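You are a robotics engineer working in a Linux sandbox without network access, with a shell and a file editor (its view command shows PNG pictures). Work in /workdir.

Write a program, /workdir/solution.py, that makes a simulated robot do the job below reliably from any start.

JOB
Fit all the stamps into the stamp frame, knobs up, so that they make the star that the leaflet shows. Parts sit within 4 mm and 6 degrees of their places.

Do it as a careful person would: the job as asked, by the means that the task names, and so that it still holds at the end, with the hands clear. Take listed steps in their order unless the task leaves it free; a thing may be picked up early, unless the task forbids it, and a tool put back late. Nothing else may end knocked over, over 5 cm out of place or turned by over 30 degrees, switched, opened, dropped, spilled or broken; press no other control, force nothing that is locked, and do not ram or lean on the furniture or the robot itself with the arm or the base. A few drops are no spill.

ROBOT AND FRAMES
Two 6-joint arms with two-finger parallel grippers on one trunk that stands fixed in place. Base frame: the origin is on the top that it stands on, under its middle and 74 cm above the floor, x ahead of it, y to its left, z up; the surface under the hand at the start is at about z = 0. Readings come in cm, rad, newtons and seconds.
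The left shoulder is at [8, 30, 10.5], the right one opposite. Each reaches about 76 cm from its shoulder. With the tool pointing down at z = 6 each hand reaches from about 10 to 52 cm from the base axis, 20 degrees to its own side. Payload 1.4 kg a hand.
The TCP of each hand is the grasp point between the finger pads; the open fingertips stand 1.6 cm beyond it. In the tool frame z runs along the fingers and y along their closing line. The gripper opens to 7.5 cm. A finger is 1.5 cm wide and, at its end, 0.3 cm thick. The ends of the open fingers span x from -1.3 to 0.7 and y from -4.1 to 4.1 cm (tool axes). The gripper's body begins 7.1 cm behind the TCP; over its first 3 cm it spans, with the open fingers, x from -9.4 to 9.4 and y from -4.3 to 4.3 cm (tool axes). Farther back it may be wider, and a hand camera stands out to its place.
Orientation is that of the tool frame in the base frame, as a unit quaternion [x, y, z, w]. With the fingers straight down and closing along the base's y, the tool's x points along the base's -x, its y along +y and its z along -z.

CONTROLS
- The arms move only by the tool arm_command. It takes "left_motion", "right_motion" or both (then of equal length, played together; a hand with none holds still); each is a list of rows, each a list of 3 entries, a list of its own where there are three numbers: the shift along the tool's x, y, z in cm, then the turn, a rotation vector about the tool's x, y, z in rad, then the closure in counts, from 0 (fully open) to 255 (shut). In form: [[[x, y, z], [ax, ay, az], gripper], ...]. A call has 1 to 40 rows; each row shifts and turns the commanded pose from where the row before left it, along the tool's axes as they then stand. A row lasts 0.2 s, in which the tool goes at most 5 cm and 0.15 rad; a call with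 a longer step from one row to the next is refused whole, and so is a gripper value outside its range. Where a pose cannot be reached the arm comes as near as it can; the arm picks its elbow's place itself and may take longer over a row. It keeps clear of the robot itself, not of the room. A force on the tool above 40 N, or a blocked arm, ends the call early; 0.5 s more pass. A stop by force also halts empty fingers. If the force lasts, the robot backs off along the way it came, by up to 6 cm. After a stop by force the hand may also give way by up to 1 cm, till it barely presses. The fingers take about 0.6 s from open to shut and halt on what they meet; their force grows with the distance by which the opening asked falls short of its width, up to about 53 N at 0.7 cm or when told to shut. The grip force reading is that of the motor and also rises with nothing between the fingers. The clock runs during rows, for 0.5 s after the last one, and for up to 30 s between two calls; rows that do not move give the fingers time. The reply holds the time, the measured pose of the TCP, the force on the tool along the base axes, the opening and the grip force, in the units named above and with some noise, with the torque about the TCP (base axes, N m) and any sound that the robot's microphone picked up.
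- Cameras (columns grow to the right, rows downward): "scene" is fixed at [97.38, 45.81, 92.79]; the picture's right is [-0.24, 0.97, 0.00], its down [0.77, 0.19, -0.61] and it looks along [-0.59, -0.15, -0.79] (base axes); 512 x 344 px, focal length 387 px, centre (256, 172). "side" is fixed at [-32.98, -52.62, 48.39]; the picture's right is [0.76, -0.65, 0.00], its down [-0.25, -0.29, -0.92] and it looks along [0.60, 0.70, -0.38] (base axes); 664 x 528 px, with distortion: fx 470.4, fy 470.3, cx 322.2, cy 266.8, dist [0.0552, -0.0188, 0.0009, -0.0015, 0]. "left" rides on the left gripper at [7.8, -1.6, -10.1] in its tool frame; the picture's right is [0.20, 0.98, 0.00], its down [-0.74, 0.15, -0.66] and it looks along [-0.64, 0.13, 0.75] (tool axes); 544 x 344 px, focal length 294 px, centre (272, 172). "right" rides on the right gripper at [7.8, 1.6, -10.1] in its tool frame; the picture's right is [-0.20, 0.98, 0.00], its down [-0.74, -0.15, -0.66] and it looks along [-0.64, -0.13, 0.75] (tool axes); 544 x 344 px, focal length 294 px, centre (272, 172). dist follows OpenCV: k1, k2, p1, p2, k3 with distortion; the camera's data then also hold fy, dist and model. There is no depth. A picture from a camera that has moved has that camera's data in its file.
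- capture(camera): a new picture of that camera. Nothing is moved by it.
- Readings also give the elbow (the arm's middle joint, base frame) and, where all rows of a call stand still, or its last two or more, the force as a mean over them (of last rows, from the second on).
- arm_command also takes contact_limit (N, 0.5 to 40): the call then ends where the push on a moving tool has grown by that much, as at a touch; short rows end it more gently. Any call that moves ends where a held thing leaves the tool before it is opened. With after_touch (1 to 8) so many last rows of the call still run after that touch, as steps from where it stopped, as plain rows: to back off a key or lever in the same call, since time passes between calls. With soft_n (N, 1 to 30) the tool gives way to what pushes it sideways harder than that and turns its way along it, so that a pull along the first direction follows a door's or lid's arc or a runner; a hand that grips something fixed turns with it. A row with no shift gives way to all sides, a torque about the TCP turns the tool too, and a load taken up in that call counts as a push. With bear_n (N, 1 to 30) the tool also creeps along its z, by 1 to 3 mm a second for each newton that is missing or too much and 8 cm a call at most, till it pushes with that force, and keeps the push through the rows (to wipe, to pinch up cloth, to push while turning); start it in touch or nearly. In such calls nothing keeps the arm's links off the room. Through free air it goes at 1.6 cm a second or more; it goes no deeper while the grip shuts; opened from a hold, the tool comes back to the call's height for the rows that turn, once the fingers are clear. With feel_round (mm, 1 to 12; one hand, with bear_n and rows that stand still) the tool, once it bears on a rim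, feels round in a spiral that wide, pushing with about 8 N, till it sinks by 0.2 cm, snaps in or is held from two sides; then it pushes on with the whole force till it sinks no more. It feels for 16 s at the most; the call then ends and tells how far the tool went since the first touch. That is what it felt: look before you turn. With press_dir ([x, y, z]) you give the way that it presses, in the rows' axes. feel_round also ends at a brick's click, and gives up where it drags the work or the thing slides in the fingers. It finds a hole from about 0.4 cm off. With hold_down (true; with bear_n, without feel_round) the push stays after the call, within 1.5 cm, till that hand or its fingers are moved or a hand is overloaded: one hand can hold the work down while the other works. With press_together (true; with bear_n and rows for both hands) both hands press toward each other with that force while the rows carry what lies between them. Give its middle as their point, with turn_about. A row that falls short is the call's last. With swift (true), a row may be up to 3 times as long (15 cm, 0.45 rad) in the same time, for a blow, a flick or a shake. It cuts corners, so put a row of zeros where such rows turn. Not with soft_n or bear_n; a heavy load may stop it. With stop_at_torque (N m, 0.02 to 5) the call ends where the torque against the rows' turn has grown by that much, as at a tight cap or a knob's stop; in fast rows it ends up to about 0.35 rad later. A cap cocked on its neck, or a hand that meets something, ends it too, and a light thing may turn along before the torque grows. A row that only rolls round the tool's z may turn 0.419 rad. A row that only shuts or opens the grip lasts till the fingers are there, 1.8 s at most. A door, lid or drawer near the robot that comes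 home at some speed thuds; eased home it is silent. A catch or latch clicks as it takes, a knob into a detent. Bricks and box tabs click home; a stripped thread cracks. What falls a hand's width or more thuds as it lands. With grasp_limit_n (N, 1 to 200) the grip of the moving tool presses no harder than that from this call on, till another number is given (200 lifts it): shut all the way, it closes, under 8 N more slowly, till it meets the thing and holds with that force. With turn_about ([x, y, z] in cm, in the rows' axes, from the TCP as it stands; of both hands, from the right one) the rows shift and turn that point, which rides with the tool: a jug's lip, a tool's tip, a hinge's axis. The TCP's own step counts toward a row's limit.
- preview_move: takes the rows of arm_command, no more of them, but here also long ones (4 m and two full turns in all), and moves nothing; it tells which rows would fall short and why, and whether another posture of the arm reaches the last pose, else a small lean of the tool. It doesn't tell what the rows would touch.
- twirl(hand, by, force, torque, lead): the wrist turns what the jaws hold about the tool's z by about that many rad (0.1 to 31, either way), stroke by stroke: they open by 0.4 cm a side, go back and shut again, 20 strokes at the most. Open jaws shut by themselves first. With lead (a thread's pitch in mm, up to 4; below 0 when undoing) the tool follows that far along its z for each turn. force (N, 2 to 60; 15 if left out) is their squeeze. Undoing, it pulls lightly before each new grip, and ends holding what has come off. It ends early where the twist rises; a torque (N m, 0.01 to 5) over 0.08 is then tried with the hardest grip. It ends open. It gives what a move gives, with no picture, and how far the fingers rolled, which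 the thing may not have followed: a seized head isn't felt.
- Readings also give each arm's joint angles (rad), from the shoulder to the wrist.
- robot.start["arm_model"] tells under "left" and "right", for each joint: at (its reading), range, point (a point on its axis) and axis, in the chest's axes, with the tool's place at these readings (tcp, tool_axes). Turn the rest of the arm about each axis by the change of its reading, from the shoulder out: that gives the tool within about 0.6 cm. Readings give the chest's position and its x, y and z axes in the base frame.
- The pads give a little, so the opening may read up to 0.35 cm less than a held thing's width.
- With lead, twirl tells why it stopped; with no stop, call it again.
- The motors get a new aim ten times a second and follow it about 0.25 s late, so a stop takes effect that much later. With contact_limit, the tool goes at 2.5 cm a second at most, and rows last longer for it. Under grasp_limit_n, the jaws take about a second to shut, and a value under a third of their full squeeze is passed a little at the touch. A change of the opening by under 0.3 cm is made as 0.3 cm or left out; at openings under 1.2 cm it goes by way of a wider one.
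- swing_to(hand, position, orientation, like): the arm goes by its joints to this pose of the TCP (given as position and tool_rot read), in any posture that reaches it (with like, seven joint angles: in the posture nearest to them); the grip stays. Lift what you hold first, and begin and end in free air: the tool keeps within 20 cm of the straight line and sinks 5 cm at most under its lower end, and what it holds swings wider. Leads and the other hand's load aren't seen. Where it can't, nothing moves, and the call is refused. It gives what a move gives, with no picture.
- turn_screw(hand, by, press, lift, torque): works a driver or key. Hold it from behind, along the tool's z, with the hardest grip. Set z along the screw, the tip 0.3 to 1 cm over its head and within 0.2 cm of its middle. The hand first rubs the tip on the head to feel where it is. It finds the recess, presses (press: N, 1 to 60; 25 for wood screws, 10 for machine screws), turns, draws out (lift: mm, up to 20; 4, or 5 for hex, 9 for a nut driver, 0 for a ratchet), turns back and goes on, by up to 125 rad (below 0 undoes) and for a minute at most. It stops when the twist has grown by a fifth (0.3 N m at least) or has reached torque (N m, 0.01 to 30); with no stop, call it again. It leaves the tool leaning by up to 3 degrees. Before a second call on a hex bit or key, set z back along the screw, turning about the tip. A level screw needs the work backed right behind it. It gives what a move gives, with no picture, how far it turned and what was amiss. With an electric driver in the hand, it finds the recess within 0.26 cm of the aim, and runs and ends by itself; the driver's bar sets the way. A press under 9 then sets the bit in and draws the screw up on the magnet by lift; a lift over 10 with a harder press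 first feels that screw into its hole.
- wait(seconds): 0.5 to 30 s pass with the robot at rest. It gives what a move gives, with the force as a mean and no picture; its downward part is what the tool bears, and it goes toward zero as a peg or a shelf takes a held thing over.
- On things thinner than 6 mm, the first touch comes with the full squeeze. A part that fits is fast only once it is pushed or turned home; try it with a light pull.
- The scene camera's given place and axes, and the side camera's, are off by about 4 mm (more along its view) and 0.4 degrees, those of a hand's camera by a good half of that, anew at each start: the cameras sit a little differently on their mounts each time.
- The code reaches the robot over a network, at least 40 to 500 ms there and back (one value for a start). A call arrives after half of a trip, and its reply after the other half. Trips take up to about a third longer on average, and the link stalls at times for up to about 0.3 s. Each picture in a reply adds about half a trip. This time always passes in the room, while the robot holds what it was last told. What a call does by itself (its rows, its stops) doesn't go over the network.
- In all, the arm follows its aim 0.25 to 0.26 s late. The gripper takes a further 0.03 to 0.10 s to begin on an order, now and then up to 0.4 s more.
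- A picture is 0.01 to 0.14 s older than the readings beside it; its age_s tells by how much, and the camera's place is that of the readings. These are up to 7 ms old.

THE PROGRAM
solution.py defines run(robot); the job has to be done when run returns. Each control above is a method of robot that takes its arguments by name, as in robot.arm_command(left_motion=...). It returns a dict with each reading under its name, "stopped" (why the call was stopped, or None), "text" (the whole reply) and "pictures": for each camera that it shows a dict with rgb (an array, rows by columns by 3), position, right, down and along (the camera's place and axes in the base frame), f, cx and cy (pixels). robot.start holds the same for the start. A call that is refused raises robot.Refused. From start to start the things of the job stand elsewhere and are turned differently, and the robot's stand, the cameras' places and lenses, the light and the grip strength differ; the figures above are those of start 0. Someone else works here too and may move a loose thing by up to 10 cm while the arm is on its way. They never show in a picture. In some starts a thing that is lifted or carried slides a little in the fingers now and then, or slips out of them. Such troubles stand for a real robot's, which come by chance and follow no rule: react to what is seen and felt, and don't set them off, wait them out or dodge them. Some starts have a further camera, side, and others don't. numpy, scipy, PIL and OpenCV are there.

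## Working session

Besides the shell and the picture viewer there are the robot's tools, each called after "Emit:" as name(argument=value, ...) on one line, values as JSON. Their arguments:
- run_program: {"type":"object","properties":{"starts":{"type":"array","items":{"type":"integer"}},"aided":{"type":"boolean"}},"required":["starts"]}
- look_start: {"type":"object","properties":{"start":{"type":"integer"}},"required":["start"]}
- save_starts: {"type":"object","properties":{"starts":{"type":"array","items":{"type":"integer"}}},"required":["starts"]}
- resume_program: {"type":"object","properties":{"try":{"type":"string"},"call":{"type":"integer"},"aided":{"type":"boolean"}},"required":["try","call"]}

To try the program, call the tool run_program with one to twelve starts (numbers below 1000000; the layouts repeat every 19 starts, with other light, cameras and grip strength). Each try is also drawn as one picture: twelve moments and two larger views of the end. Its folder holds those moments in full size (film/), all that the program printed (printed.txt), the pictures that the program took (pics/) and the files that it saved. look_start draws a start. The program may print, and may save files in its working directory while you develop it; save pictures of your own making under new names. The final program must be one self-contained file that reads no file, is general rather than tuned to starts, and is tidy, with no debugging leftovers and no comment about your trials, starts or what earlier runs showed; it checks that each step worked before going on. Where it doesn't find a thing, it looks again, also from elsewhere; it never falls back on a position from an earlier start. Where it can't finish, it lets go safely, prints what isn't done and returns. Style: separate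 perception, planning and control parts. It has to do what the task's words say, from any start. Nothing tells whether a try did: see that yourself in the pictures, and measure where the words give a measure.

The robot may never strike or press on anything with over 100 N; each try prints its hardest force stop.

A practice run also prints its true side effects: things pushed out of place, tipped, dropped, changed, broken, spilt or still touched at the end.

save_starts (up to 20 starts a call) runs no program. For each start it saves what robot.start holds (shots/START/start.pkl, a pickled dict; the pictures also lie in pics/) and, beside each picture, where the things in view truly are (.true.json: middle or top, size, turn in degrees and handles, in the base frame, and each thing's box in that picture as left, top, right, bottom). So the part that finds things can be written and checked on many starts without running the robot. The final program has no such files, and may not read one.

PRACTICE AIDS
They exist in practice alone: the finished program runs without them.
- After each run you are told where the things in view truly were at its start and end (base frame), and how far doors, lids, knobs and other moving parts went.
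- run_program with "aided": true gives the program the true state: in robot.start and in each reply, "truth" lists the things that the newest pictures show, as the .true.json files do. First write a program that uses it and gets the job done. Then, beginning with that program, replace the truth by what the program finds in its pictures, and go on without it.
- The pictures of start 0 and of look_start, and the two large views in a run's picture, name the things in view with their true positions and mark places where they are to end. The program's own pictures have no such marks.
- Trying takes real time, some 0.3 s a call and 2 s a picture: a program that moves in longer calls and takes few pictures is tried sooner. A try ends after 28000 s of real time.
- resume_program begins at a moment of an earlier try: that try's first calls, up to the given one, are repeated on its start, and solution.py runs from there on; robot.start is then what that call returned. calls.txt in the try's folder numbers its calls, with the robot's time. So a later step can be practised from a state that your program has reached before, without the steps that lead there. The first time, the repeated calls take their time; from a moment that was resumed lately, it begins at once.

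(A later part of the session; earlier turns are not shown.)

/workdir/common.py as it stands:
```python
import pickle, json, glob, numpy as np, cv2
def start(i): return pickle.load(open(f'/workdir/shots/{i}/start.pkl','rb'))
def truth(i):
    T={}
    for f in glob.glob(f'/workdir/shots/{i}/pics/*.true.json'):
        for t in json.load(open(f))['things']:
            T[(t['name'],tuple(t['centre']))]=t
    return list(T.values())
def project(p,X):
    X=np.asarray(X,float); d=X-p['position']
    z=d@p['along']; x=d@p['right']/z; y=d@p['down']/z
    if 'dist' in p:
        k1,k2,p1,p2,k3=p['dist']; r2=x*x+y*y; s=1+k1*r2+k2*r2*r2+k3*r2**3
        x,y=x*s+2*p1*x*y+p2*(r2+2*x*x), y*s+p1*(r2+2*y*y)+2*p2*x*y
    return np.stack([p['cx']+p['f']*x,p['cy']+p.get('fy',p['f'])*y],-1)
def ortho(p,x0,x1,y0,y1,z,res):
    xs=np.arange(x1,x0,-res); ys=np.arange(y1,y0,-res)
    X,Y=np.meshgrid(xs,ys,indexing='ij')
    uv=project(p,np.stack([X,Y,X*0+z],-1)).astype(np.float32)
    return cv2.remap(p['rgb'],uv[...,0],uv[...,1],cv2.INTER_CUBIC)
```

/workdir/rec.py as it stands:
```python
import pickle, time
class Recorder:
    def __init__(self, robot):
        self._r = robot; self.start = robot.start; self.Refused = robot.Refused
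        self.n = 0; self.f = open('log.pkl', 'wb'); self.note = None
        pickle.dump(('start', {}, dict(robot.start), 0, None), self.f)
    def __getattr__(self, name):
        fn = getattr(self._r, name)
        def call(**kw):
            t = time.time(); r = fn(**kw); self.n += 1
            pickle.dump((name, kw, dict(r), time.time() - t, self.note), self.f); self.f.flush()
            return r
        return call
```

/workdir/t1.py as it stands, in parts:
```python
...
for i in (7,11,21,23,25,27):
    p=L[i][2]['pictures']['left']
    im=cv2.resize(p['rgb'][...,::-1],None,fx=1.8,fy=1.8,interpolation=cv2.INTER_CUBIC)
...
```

View /workdir/v/a.png

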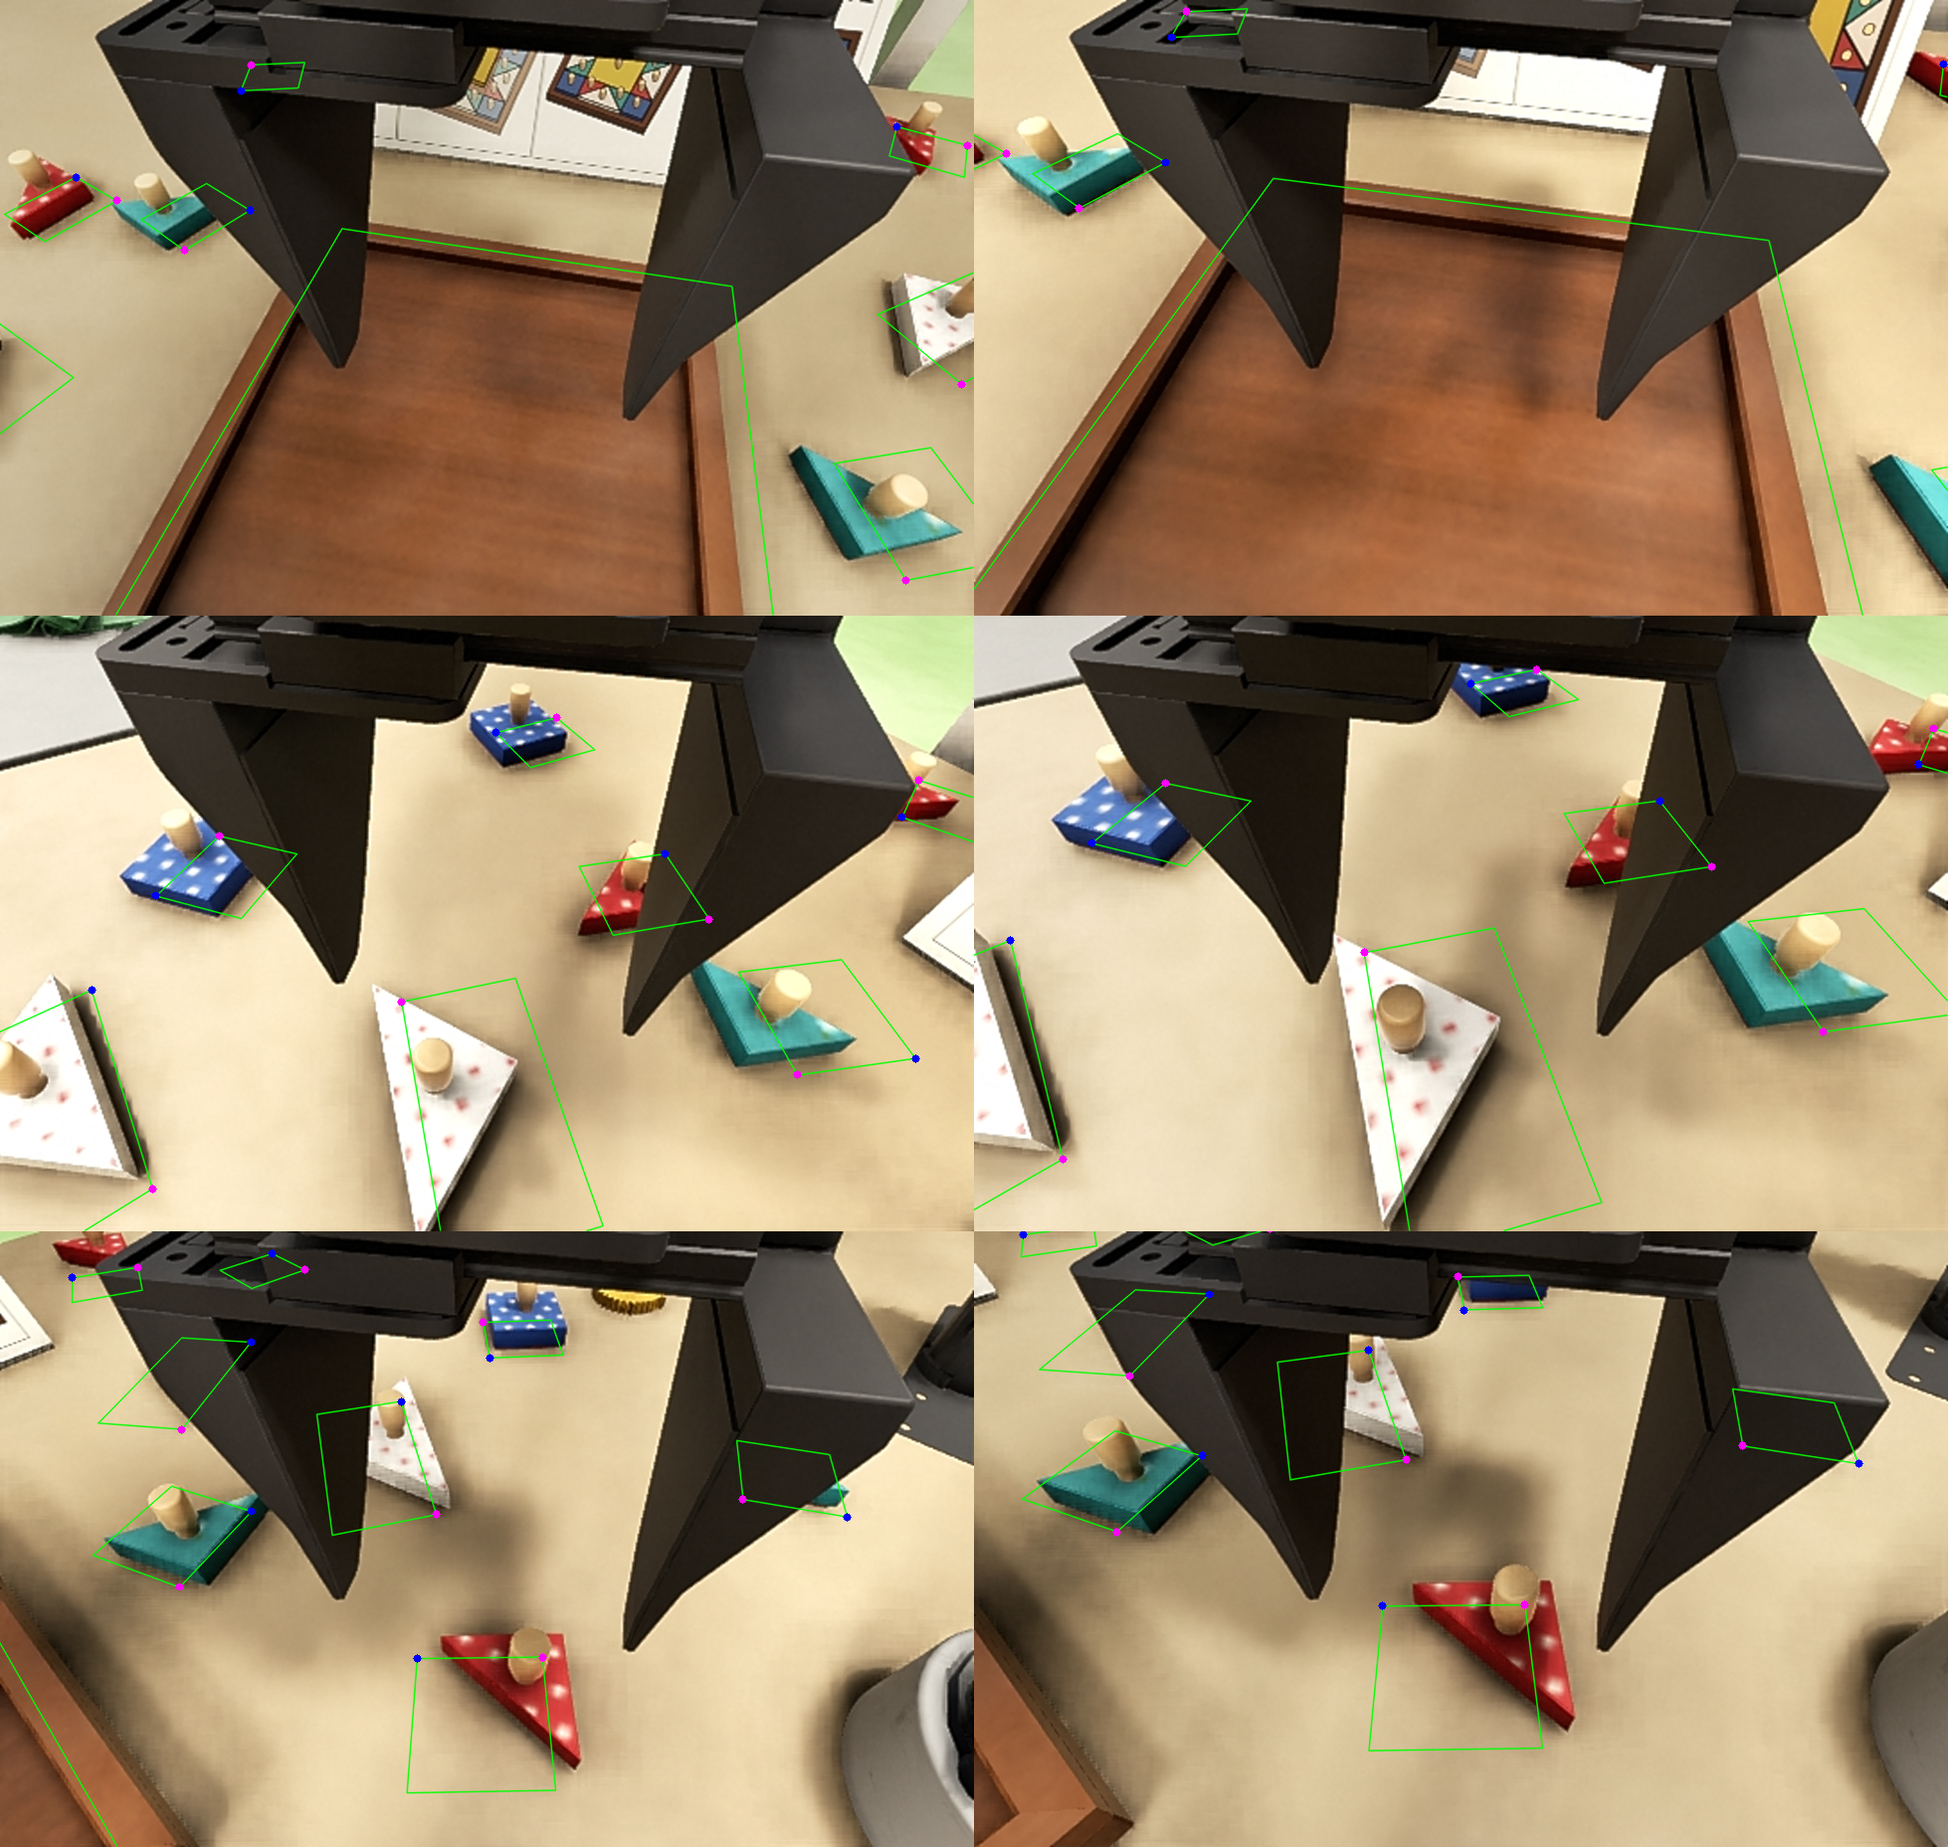

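View /workdir/v/b.png

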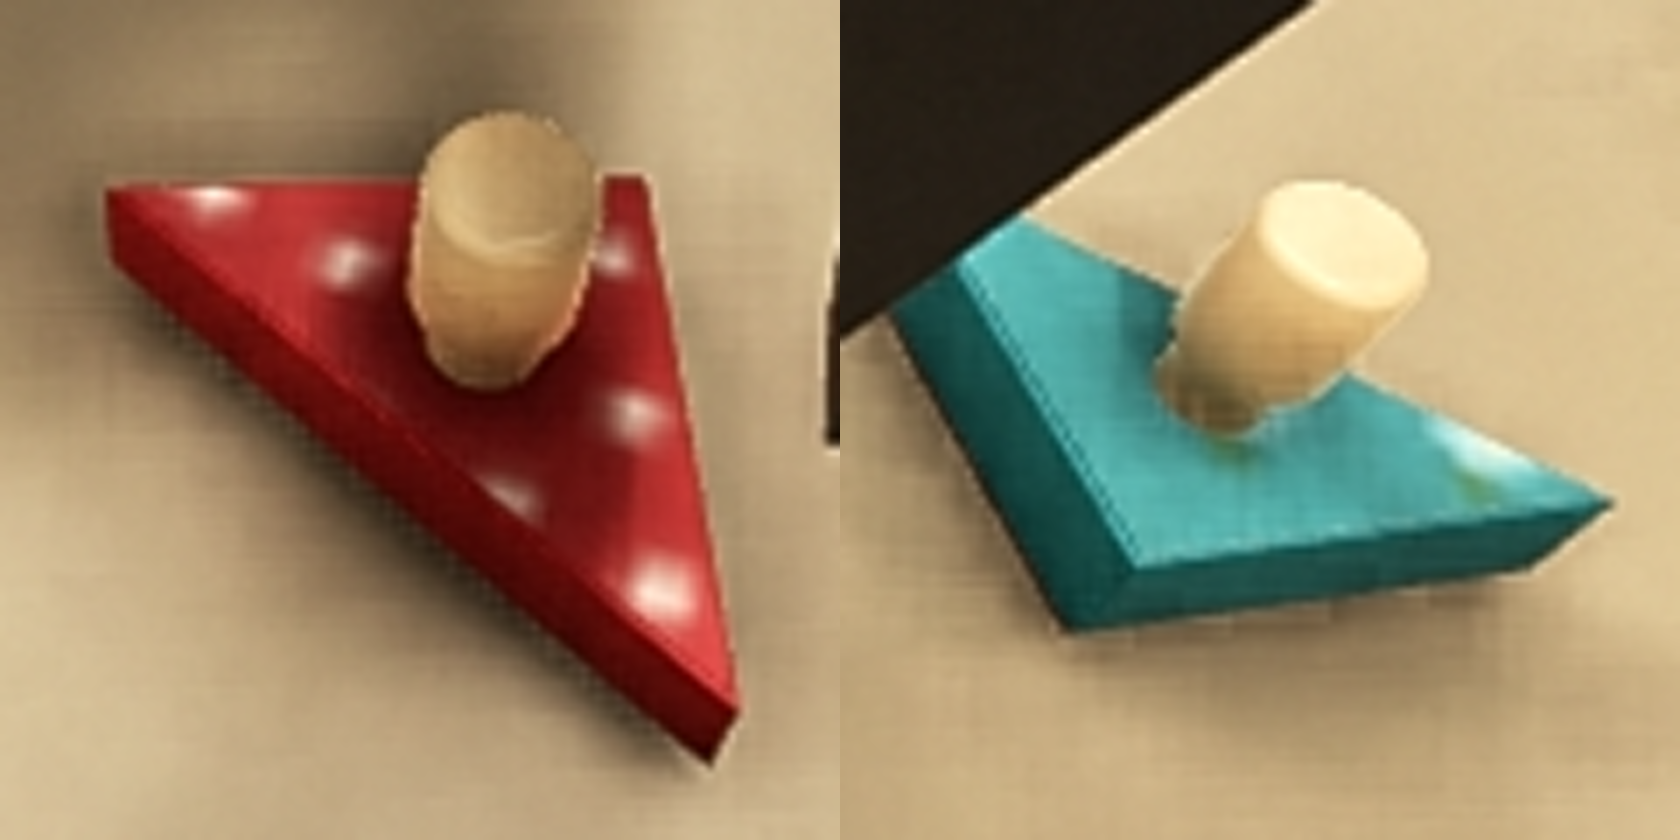

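```bash
cd /workdir; cat > t2.py <<'E'
from common import *
ims=[]
for i in range(19):
    s=start(i); fr=[t for t in truth(i) if 'frame' in t['name']][0]
    y0=round(fr['centre'][1]/10)*10
    res=0.2
    im=ortho(s['pictures']['scene'],-10,85,y0-90,y0+75,0.0,res)[...,::-1].copy()
    P=lambda x,y:(int((y0+75-y)/res),int((85-x)/res))
    for x in range(0,85,10): cv2.line(im,P(x,y0-90),P(x,y0+75),(255,0,0),1) if x%20==0 else None; cv2.putText(im,str(x),P(x,y0+75),0,0.4,(0,0,255),1)
    for y in range(-80,75,20): cv2.line(im,P(-10,y0+y),P(85,y0+y),(255,0,0),1); cv2.putText(im,str(y),P(-8,y0+y),0,0.4,(0,0,255),1)
    for sy in (30,-30):
        for r in (50,65): cv2.circle(im,P(6,sy),int(r/res),(0,255,0),1)
    cv2.putText(im,f'{i} y0={y0}',(35,25),0,0.8,(0,0,255),2)
    ims.append(im)
ims+=[ims[0]*0]*5
for k in range(3):
    a=ims[8*k:8*k+8]
    cv2.imwrite(f'v/o{k}.png',np.vstack([np.hstack(a[j*2:j*2+2]) for j in range(4)]))
E
python3 t2.py
```

```text
(no output)
```

View /workdir/v/o0.png

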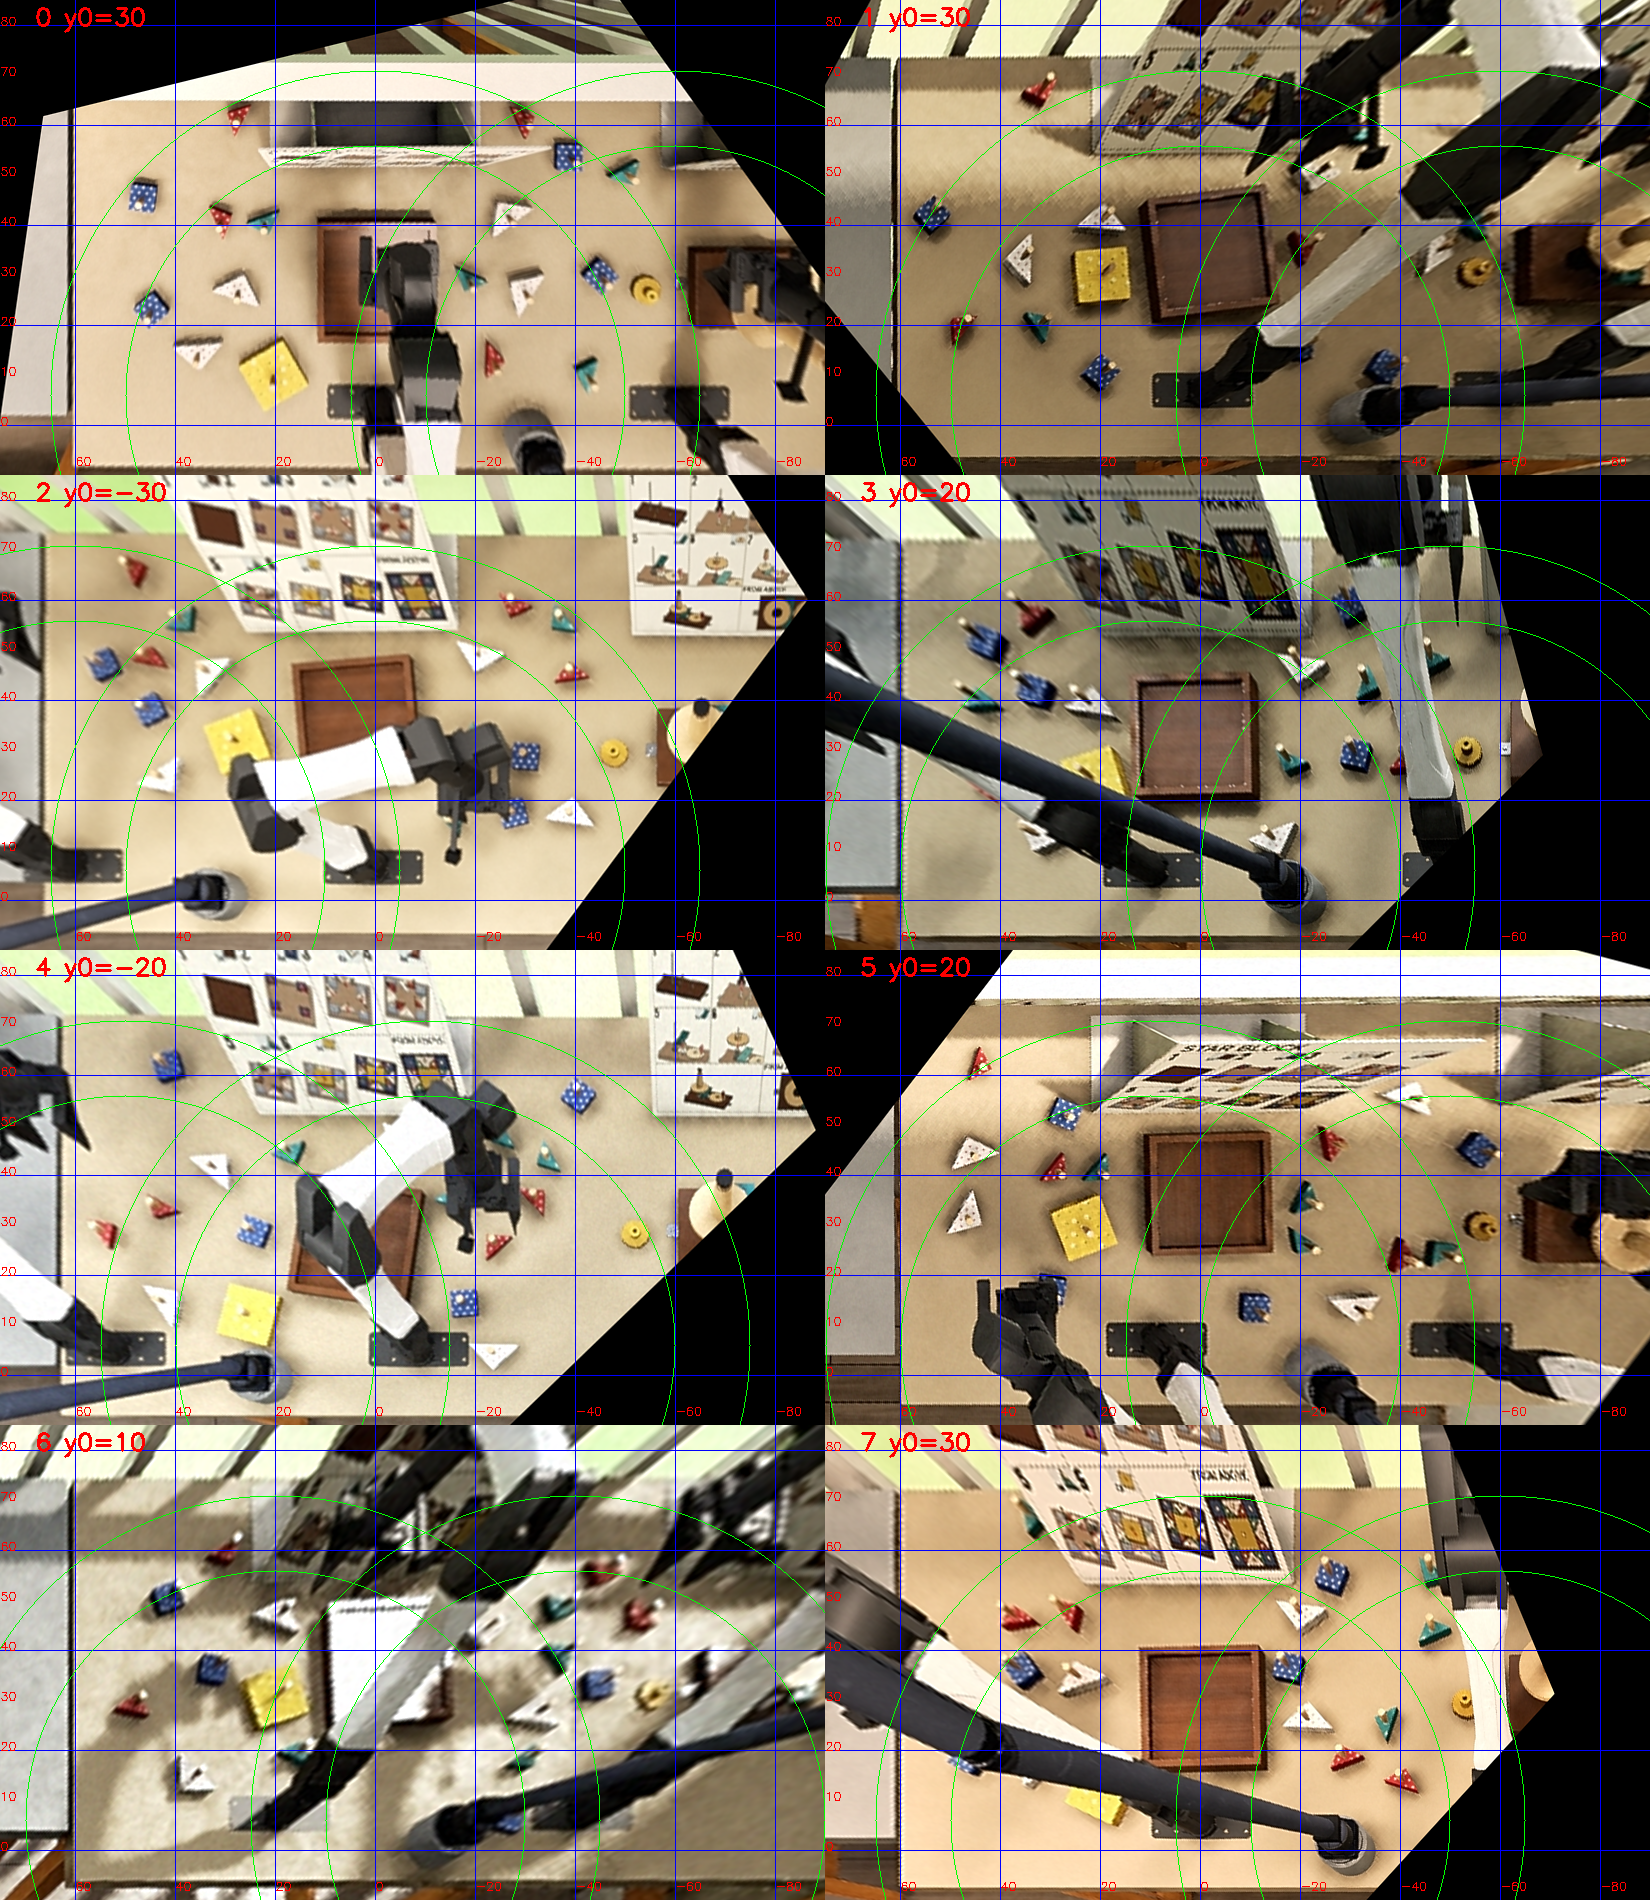

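View /workdir/v/o1.png

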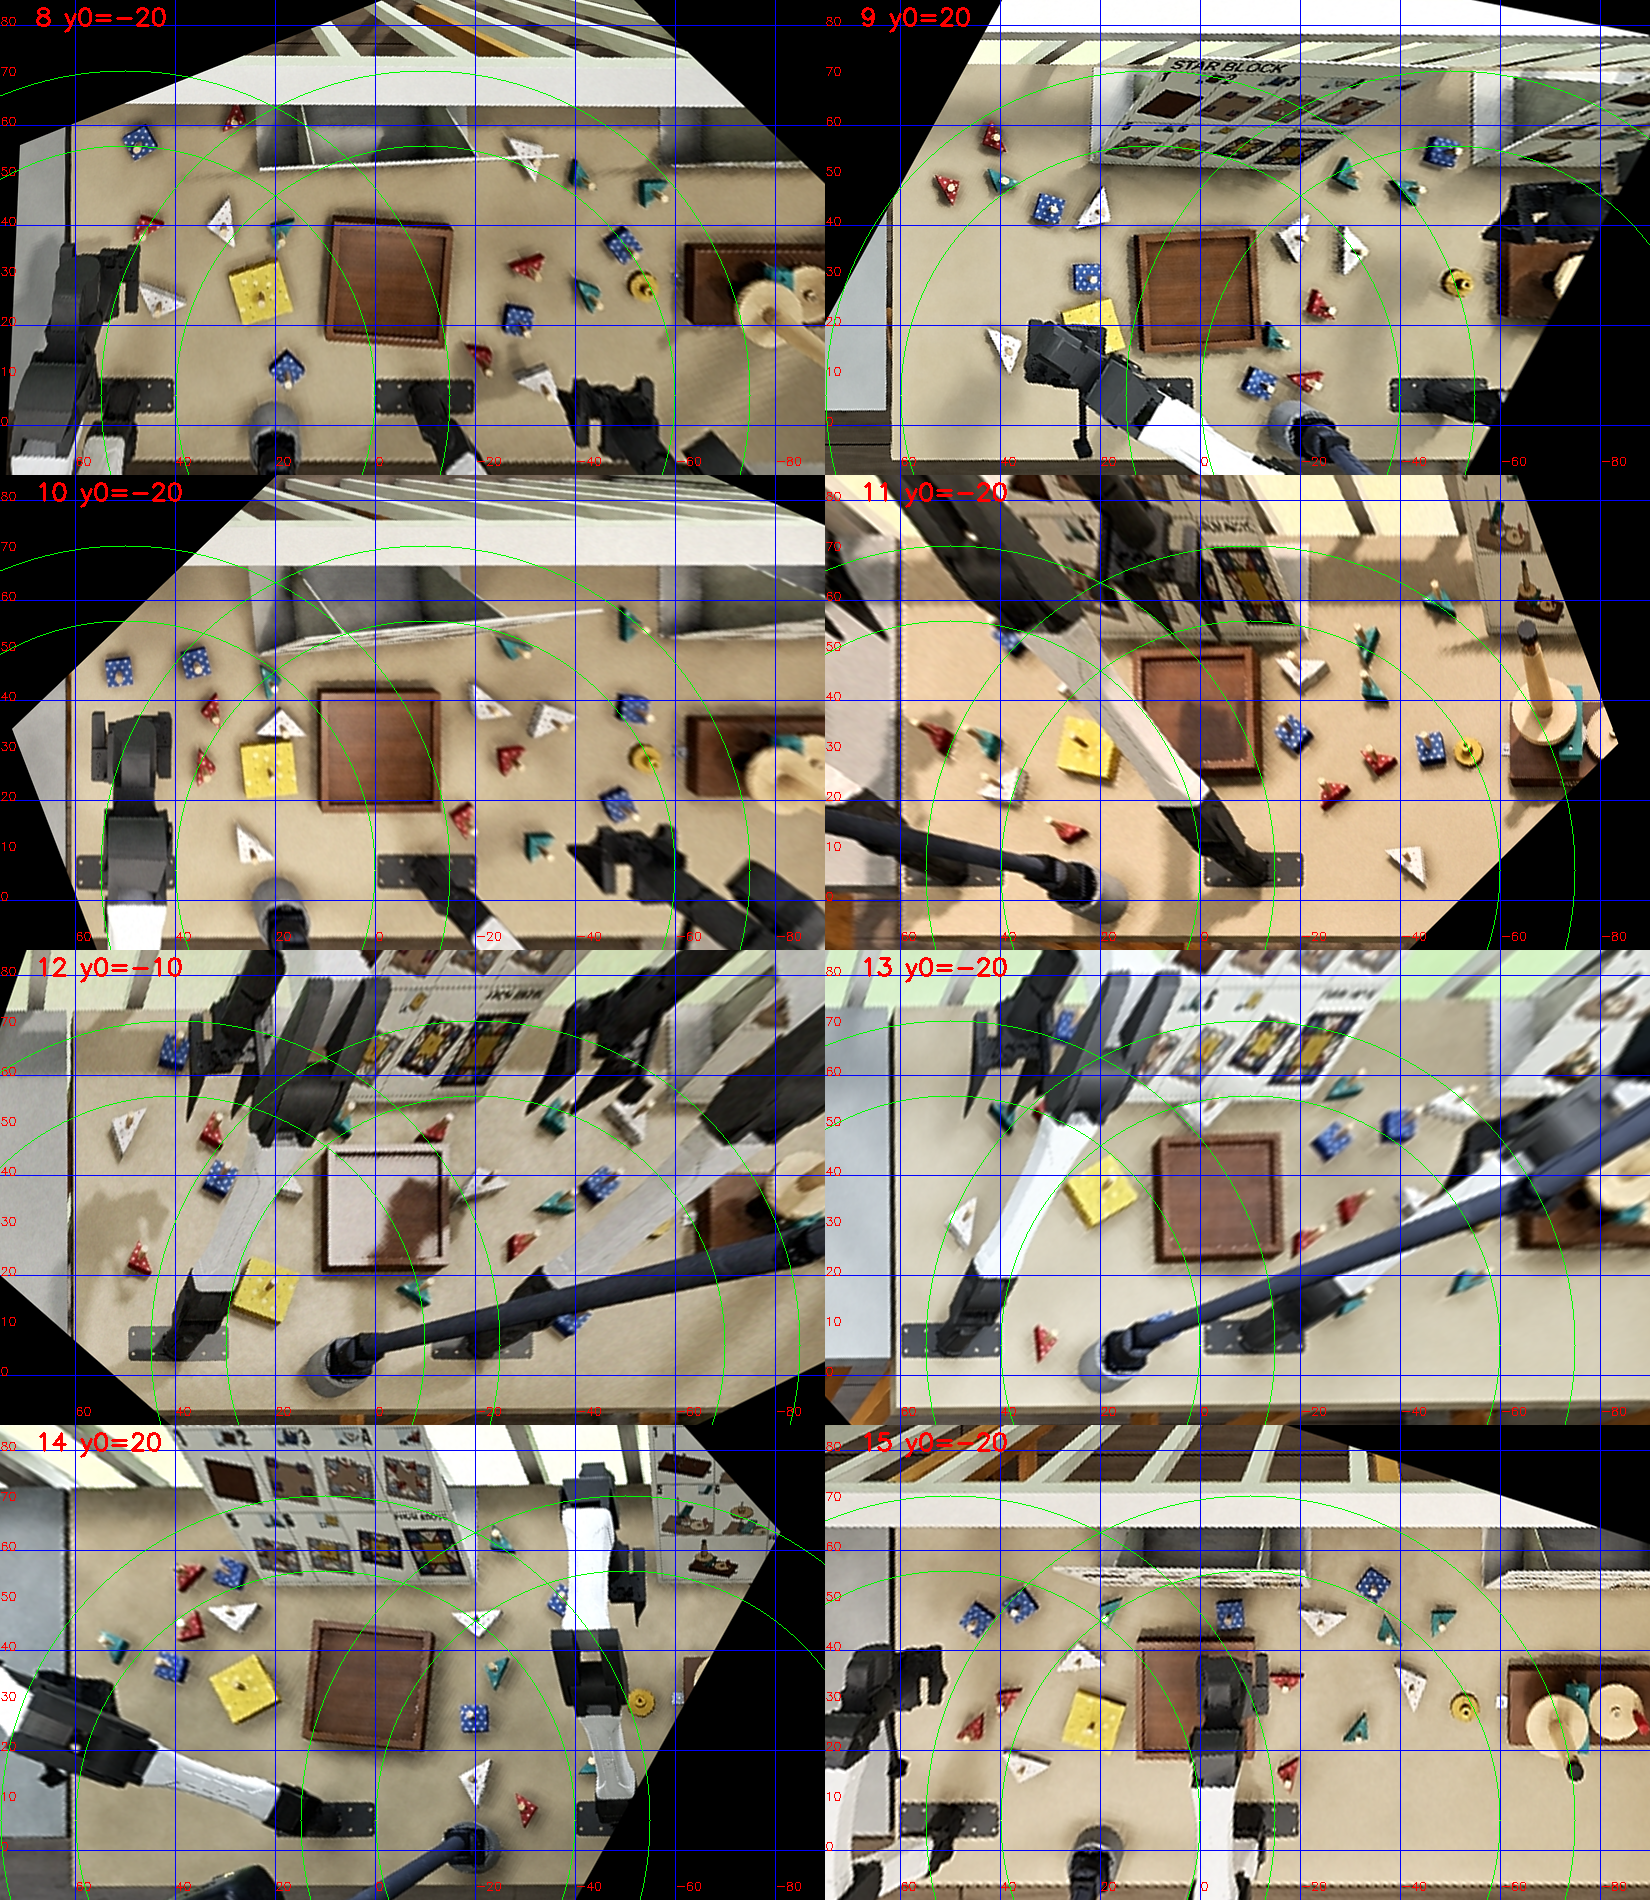

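```bash
cd /workdir; cat > kin0.py <<'E'
import numpy as np
from scipy.spatial.transform import Rotation

def rot(v): return Rotation.from_rotvec(v).as_matrix()
def rotvec(R): return Rotation.from_matrix(R).as_rotvec()
def pose(R, p):
    T = np.eye(4); T[:3,:3] = R; T[:3,3] = p; return T
def inv(T): return pose(T[:3,:3].T, -T[:3,:3].T @ T[:3,3])
DOWN = np.diag([-1., 1, -1])
def tool_pose(p, yaw=0., tilt=0., lean=0.):
    return pose(rot([0,0,yaw]) @ rot([0,-tilt,0]) @ rot([lean,0,0]) @ DOWN, p)
J = [0,1,3,4,5,6]
class Kin:
    def __init__(s, start, side):
        m = start['arm_model'][side]; c = np.array(start['chest position'])
        s.at = np.array(m['at'])[J]; s.range = np.array(m['range'])[J]
        s.point = np.array(m['point'])[J] + c
        s.axis = np.array(m['axis'])[J]; s.axis /= np.linalg.norm(s.axis,axis=1)[:,None]
        R = Rotation.from_matrix(np.array(m['tool_axes']).T).as_matrix()
        s.T0 = pose(R, np.array(m['tcp']) + c)
    def chain(s, q):
        T = np.eye(4); P=[]; A=[]
        for i in range(6):
            P.append(T[:3,:3]@s.point[i]+T[:3,3]); A.append(T[:3,:3]@s.axis[i])
            R = rot(s.axis[i]*(q[i]-s.at[i])); T = T @ pose(R, s.point[i]-R@s.point[i])
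        return T@s.T0, np.array(P), np.array(A)
    def ik(s, G, q):
        q = q.copy()
        for _ in range(60):
            T,P,A = s.chain(q)
            e = np.r_[G[:3,3]-T[:3,3], 20*rotvec(G[:3,:3]@T[:3,:3].T)]
            if np.abs(e).max()<1e-3: break
            Jm = np.vstack([np.cross(A,T[:3,3]-P).T, 20*A.T])
            d = np.linalg.solve(Jm.T@Jm+0.05*np.eye(6), Jm.T@e)
            q += d*min(1,0.4/np.abs(d).max())
        ok = np.abs(e).max()<1e-2 and (q>s.range[:,0]+0.02).all() and (q<s.range[:,1]-0.02).all()
        return q, ok
class Arm0:
    def __init__(s, robot, side):
        s.robot=robot; s.side=side; s.kin=Kin(robot.start,side); s.read(robot.start); s.cmd=s.T.copy(); s.grip=0
        s.base=s.kin.point[0][:2]
    def read(s, r):
        s.r=r; s.T=pose(Rotation.from_quat(r[s.side+'_tool_rot']).as_matrix(), r[s.side+'_position'])
        s.q=np.array(r[s.side+'_joint angles'])[J]
    def play(s, Ts, grip=None, rest=1, **kw):
        if grip is not None: s.grip=grip
        rows=[]
        for T in Ts:
            D=inv(s.cmd)@T; rows.append([D[:3,3].tolist(), rotvec(D[:3,:3]).tolist(), s.grip]); s.cmd=T
        rows+=[[[0,0,0],[0,0,0],s.grip]]*rest
        for k in range(0,len(rows),40):
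            r=s.robot.arm_command(**{s.side+'_motion':rows[k:k+40]},**kw); s.read(r)
            if r['stopped'] or 'out of reach' in r['text']: print('!!', s.side, r['stopped'], [l for l in r['text'].split('\n') if 'reach' in l])
        return r
    def line(s, G, step=4., **kw):
        v=rotvec(s.cmd[:3,:3].T@G[:3,:3]); d=G[:3,3]-s.cmd[:3,3]
        n=int(max(np.linalg.norm(d)/step, np.linalg.norm(v)/0.14))+1
        return s.play([pose(s.cmd[:3,:3]@rot(v*k/n), s.cmd[:3,3]+d*k/n) for k in range(1,n+1)], **kw)
    def polar(s, az, r, z, roll=0, tilt=0, lean=0):
        az,roll,tilt,lean=np.radians([az,roll,tilt,lean])
        return tool_pose([*(s.base+r*np.array([np.cos(az),np.sin(az)])),z], az+roll, tilt, lean)
    def joint(s, G, **kw):
        q0,_=s.kin.ik(s.cmd,s.q); d=G[:2,3]-s.base; g=q0.copy(); g[0]=np.arctan2(d[1],d[0])*s.kin.axis[0,2]; g[5]=0
        q1,ok=s.kin.ik(G,g)
        if not ok: print('no ik', s.side, G[:3,3].round(1), q1.round(2)); return None
        for n in range(1,80):
            Ts=[s.kin.chain(q0+(q1-q0)*k/n)[0] for k in range(n+1)]
            D=[inv(a)@b for a,b in zip(Ts,Ts[1:])]
            if max(np.linalg.norm(x[:3,3]) for x in D)<4.5 and max(np.linalg.norm(rotvec(x[:3,:3])) for x in D)<0.145: break
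        return s.play(Ts[1:], **kw)
E
cat rec.py kin0.py > solution.py; cat >> solution.py <<'E'
def run(robot):
    robot=Recorder(robot)
    fr=[t for t in robot.start['truth'] if 'frame' in t['name']][0]
    fx,fy=fr['centre'][:2]
    arms={k:Arm0(robot,k) for k in ('left','right')}
    near=arms['left' if fy>0 else 'right']; far=arms['right' if fy>0 else 'left']
    def shot(a,tag):
        robot.note=tag; robot.capture(camera=a.side); robot.note=None
    def allowed(G): return fy-48<G[1,3]<fy+56
    for a in (far,near):
        a.play([],grip=255,rest=3)
        azs=list(range(-78,79,26))
        ring1=[a.polar(z,34,15,0,6) for z in azs]; ring2=[a.polar(z,14,13,0,0) for z in azs[::-1]]
        ring1=[G for G in ring1 if allowed(G)]; ring2=[G for G in ring2 if G[1,3]>fy-58]
        for G in ring1:
            if a.joint(G): shot(a,'ring1')
        for G in ring2:
            if a.joint(G): shot(a,'ring2')
        if a is far: a.joint(a.polar(0 if a.side=='left' else 40,14,13))
    a=near
    robot.note='fixed'; robot.capture(camera='scene')
    rng=np.random.default_rng(int(abs(fx*fy*100)))
    for k in range(10):
        p=[fx+rng.uniform(-8,7),fy+rng.uniform(-8,8),rng.uniform(6,11)]
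        az=np.arctan2(p[1]-a.base[1],p[0]-a.base[0])
        if a.joint(tool_pose(p,az+rng.uniform(-1.3,1.3),rng.uniform(-.1,.1),rng.uniform(-.1,.1))): shot(a,'frame')
E
```

```text
(no output)
```

Emit:
run_program(starts=[0,5,6,12], aided=true)

```text
start 0: the program ran to its end; ended at 70 s after 64 calls; force stops 0; side effects: none; picture: runs/004_start0/film.png
truly, at the start (base frame, cm): stamp frame middle [31.3, 30.4, 1.3], turned -90.0 degrees; small square stamp middle [55.2, -7.7, 2.0], turned -1.0 degrees; small square stamp middle [47.0, 76.5, 2.0], turned 173.0 degrees; small square stamp middle [31.9, -13.7, 2.0], turned 137.0 degrees; small square stamp middle [25.0, 74.7, 2.0], turned -141.0 degrees; large triangle stamp middle [29.5, 2.0, 2.0], turned -32.0 degrees; large triangle stamp middle [29.7, 57.2, 2.0], turned -109.0 degrees; large triangle stamp middle [44.4, 5.0, 2.0], turned -54.0 degrees; large triangle stamp middle [15.9, 65.4, 2.0], turned 94.0 degrees; small triangle stamp middle [15.5, 8.6, 2.0], turned 43.0 degrees; small triangle stamp middle [62.3, 56.6, 2.0], turned -162.0 degrees; small triangle stamp middle [61.9, 2.3, 2.0], turned 69.0 degrees; small triangle stamp middle [42.1, 62.0, 2.0], turned 69.0 degrees; small triangle stamp middle [12.3, -12.0, 2.0], turned -152.0 degrees; small triangle stamp middle [32.2, 11.6, 2.0], turned -69.0 degrees; small triangle stamp middle [43.3, 52.7, 2.0], turned -25.0 degrees
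truly, at the end (base frame, cm): stamp frame middle [36.8, 28.3, 1.3], turned -90.0 degrees; small square stamp middle [55.2, -7.7, 2.0], turned -1.0 degrees; small square stamp middle [47.0, 76.5, 2.0], turned 173.0 degrees; small square stamp middle [31.9, -13.7, 2.0], turned 137.0 degrees; small square stamp middle [25.0, 74.7, 2.0], turned -141.0 degrees; large triangle stamp middle [29.5, 2.0, 2.0], turned -32.0 degrees; large triangle stamp middle [29.7, 57.2, 2.0], turned -109.0 degrees; large triangle stamp middle [44.4, 5.0, 2.0], turned -54.0 degrees; large triangle stamp middle [15.9, 65.4, 2.0], turned 94.0 degrees; small triangle stamp middle [15.5, 8.6, 2.0], turned 43.0 degrees; small triangle stamp middle [62.3, 56.6, 2.0], turned -162.0 degrees; small triangle stamp middle [61.9, 2.3, 2.0], turned 69.0 degrees; small triangle stamp middle [42.1, 62.0, 2.0], turned 69.0 degrees; small triangle stamp middle [12.3, -12.0, 2.0], turned -152.0 degrees; small triangle stamp middle [32.2, 11.6, 2.0], turned -69.0 degrees; small triangle stamp middle [43.3, 52.7, 2.0], turned -25.0 degrees
!! left None ['left hand out of reach, approached as far as the arm can: row 9 (row 9: the arm would meet the other arm; short by 2.8 cm and 0.087 rad)']

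start 5: the program ran to its end; ended at 86 s after 68 calls; force stops 0; side effects: none; picture: runs/004_start5/film.png
truly, at the start (base frame, cm): stamp frame middle [35.9, 21.0, 1.3], turned -179.0 degrees; small square stamp middle [13.0, 11.5, 2.0], turned -3.0 degrees; small square stamp middle [51.3, 48.5, 2.0], turned -22.0 degrees; small square stamp middle [44.0, -31.9, 2.0], turned 137.0 degrees; small square stamp middle [16.7, 51.2, 2.0], turned 170.0 degrees; large triangle stamp middle [12.7, -7.8, 2.0], turned 95.0 degrees; large triangle stamp middle [31.0, 67.1, 2.0], turned 150.0 degrees; large triangle stamp middle [55.2, -18.5, 2.0], turned -114.0 degrees; large triangle stamp middle [44.5, 67.0, 2.0], turned -71.0 degrees; small triangle stamp middle [23.5, -16.0, 2.0], turned 29.0 degrees; small triangle stamp middle [61.3, 66.2, 2.0], turned 28.0 degrees; small triangle stamp middle [45.3, -2.2, 2.0], turned 56.0 degrees; small triangle stamp middle [40.9, 51.1, 2.0], turned 6.0 degrees; small triangle stamp middle [26.8, 1.5, 2.0], turned -80.0 degrees; small triangle stamp middle [23.2, -25.1, 2.0], turned 173.0 degrees; small triangle stamp middle [40.9, 42.8, 2.0], turned 4.0 degrees
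truly, at the end (base frame, cm): stamp frame middle [35.9, 21.0, 1.3], turned -179.0 degrees; small square stamp middle [13.0, 11.5, 2.0], turned -3.0 degrees; small square stamp middle [51.3, 48.5, 2.0], turned -22.0 degrees; small square stamp middle [44.0, -31.9, 2.0], turned 137.0 degrees; small square stamp middle [16.7, 51.2, 2.0], turned 170.0 degrees; large triangle stamp middle [12.7, -7.8, 2.0], turned 95.0 degrees; large triangle stamp middle [31.0, 67.1, 2.0], turned 150.0 degrees; large triangle stamp middle [55.2, -18.5, 2.0], turned -114.0 degrees; large triangle stamp middle [44.5, 67.0, 2.0], turned -71.0 degrees; small triangle stamp middle [23.5, -16.0, 2.0], turned 29.0 degrees; small triangle stamp middle [61.3, 66.2, 2.0], turned 28.0 degrees; small triangle stamp middle [45.3, -2.2, 2.0], turned 56.0 degrees; small triangle stamp middle [40.9, 51.1, 2.0], turned 6.0 degrees; small triangle stamp middle [26.8, 1.5, 2.0], turned -80.0 degrees; small triangle stamp middle [23.2, -25.1, 2.0], turned 173.0 degrees; small triangle stamp middle [40.9, 42.8, 2.0], turned 4.0 degrees
!! left None ['left hand out of reach, approached as far as the arm can: row 18 (row 18: the arm would meet the other arm; short by 2.7 cm and 0.035 rad)']

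start 6: the program ran to its end; ended at 80 s after 74 calls; force stops 0; side effects: none; picture: runs/004_start6/film.png
truly, at the start (base frame, cm): stamp frame middle [34.4, 10.4, 1.3], turned -87.0 degrees; small square stamp middle [30.6, -31.8, 2.0], turned -175.0 degrees; small square stamp middle [47.8, 53.1, 2.0], turned -69.0 degrees; small square stamp middle [4.4, -14.2, 2.0], turned -16.0 degrees; small square stamp middle [33.8, 44.1, 2.0], turned -9.0 degrees; large triangle stamp middle [25.5, -19.3, 2.0], turned -99.0 degrees; large triangle stamp middle [44.8, 31.3, 2.0], turned -110.0 degrees; large triangle stamp middle [40.1, -8.9, 2.0], turned 90.0 degrees; large triangle stamp middle [11.5, 49.0, 2.0], turned 46.0 degrees; small triangle stamp middle [44.3, -40.4, 2.0], turned -93.0 degrees; small triangle stamp middle [25.2, 60.2, 2.0], turned 123.0 degrees; small triangle stamp middle [53.4, -32.9, 2.0], turned -65.0 degrees; small triangle stamp middle [57.7, 42.3, 2.0], turned -14.0 degrees; small triangle stamp middle [35.6, -23.3, 2.0], turned 82.0 degrees; small triangle stamp middle [16.9, -16.7, 2.0], turned -7.0 degrees; small triangle stamp middle [16.1, 28.3, 2.0], turned 109.0 degrees
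truly, at the end (base frame, cm): stamp frame middle [34.4, 10.4, 1.3], turned -87.0 degrees; small square stamp middle [30.6, -31.8, 2.0], turned -175.0 degrees; small square stamp middle [47.8, 53.1, 2.0], turned -69.0 degrees; small square stamp middle [4.4, -14.2, 2.0], turned -16.0 degrees; small square stamp middle [33.8, 44.1, 2.0], turned -9.0 degrees; large triangle stamp middle [25.5, -19.3, 2.0], turned -99.0 degrees; large triangle stamp middle [44.8, 31.3, 2.0], turned -110.0 degrees; large triangle stamp middle [40.1, -8.9, 2.0], turned 90.0 degrees; large triangle stamp middle [11.5, 49.0, 2.0], turned 46.0 degrees; small triangle stamp middle [44.3, -40.4, 2.0], turned -93.0 degrees; small triangle stamp middle [25.2, 60.2, 2.0], turned 123.0 degrees; small triangle stamp middle [53.4, -32.9, 2.0], turned -65.0 degrees; small triangle stamp middle [57.7, 42.3, 2.0], turned -14.0 degrees; small triangle stamp middle [35.6, -23.3, 2.0], turned 82.0 degrees; small triangle stamp middle [16.9, -16.7, 2.0], turned -7.0 degrees; small triangle stamp middle [16.1, 28.3, 2.0], turned 109.0 degrees
!! left None ['left hand out of reach, approached as far as the arm can: row 9 (row 9: the arm would meet the other arm; short by 2.6 cm and 0.07 rad)']

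start 12: the program ran to its end; ended at 95 s after 74 calls; force stops 0; side effects: none; picture: runs/004_start12/film.png
truly, at the start (base frame, cm): stamp frame middle [31.3, -9.6, 1.3], turned -90.0 degrees; small square stamp middle [36.0, -52.1, 2.0], turned 41.0 degrees; small square stamp middle [62.9, 31.2, 2.0], turned 166.0 degrees; small square stamp middle [10.0, -46.2, 2.0], turned -131.0 degrees; small square stamp middle [37.9, 22.2, 2.0], turned 64.0 degrees; large triangle stamp middle [49.5, -58.5, 2.0], turned -140.0 degrees; large triangle stamp middle [37.9, 10.4, 2.0], turned -103.0 degrees; large triangle stamp middle [36.9, -28.6, 2.0], turned -75.0 degrees; large triangle stamp middle [48.0, 41.3, 2.0], turned -27.0 degrees; small triangle stamp middle [23.7, -37.3, 2.0], turned 179.0 degrees; small triangle stamp middle [22.4, 37.1, 2.0], turned -114.0 degrees; small triangle stamp middle [47.6, -19.4, 2.0], turned -15.0 degrees; small triangle stamp middle [47.4, 22.6, 2.0], turned -120.0 degrees; small triangle stamp middle [14.4, -15.7, 2.0], turned 103.0 degrees; small triangle stamp middle [49.6, -44.3, 2.0], turned -123.0 degrees; small triangle stamp middle [48.1, -0.6, 2.0], turned 96.0 degrees
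truly, at the end (base frame, cm): stamp frame middle [31.3, -9.6, 1.3], turned -90.0 degrees; small square stamp middle [36.0, -52.1, 2.0], turned 41.0 degrees; small square stamp middle [62.9, 31.2, 2.0], turned 166.0 degrees; small square stamp middle [10.0, -46.2, 2.0], turned -131.0 degrees; small square stamp middle [37.9, 22.2, 2.0], turned 64.0 degrees; large triangle stamp middle [49.5, -58.5, 2.0], turned -140.0 degrees; large triangle stamp middle [37.9, 10.4, 2.0], turned -103.0 degrees; large triangle stamp middle [36.9, -28.6, 2.0], turned -75.0 degrees; large triangle stamp middle [48.0, 41.3, 2.0], turned -27.0 degrees; small triangle stamp middle [23.7, -37.3, 2.0], turned 179.0 degrees; small triangle stamp middle [22.4, 37.1, 2.0], turned -114.0 degrees; small triangle stamp middle [47.6, -19.4, 2.0], turned -15.0 degrees; small triangle stamp middle [47.4, 22.6, 2.0], turned -120.0 degrees; small triangle stamp middle [14.4, -15.7, 2.0], turned 103.0 degrees; small triangle stamp middle [49.6, -44.3, 2.0], turned -123.0 degrees; small triangle stamp middle [48.1, -0.6, 2.0], turned 96.0 degrees
```

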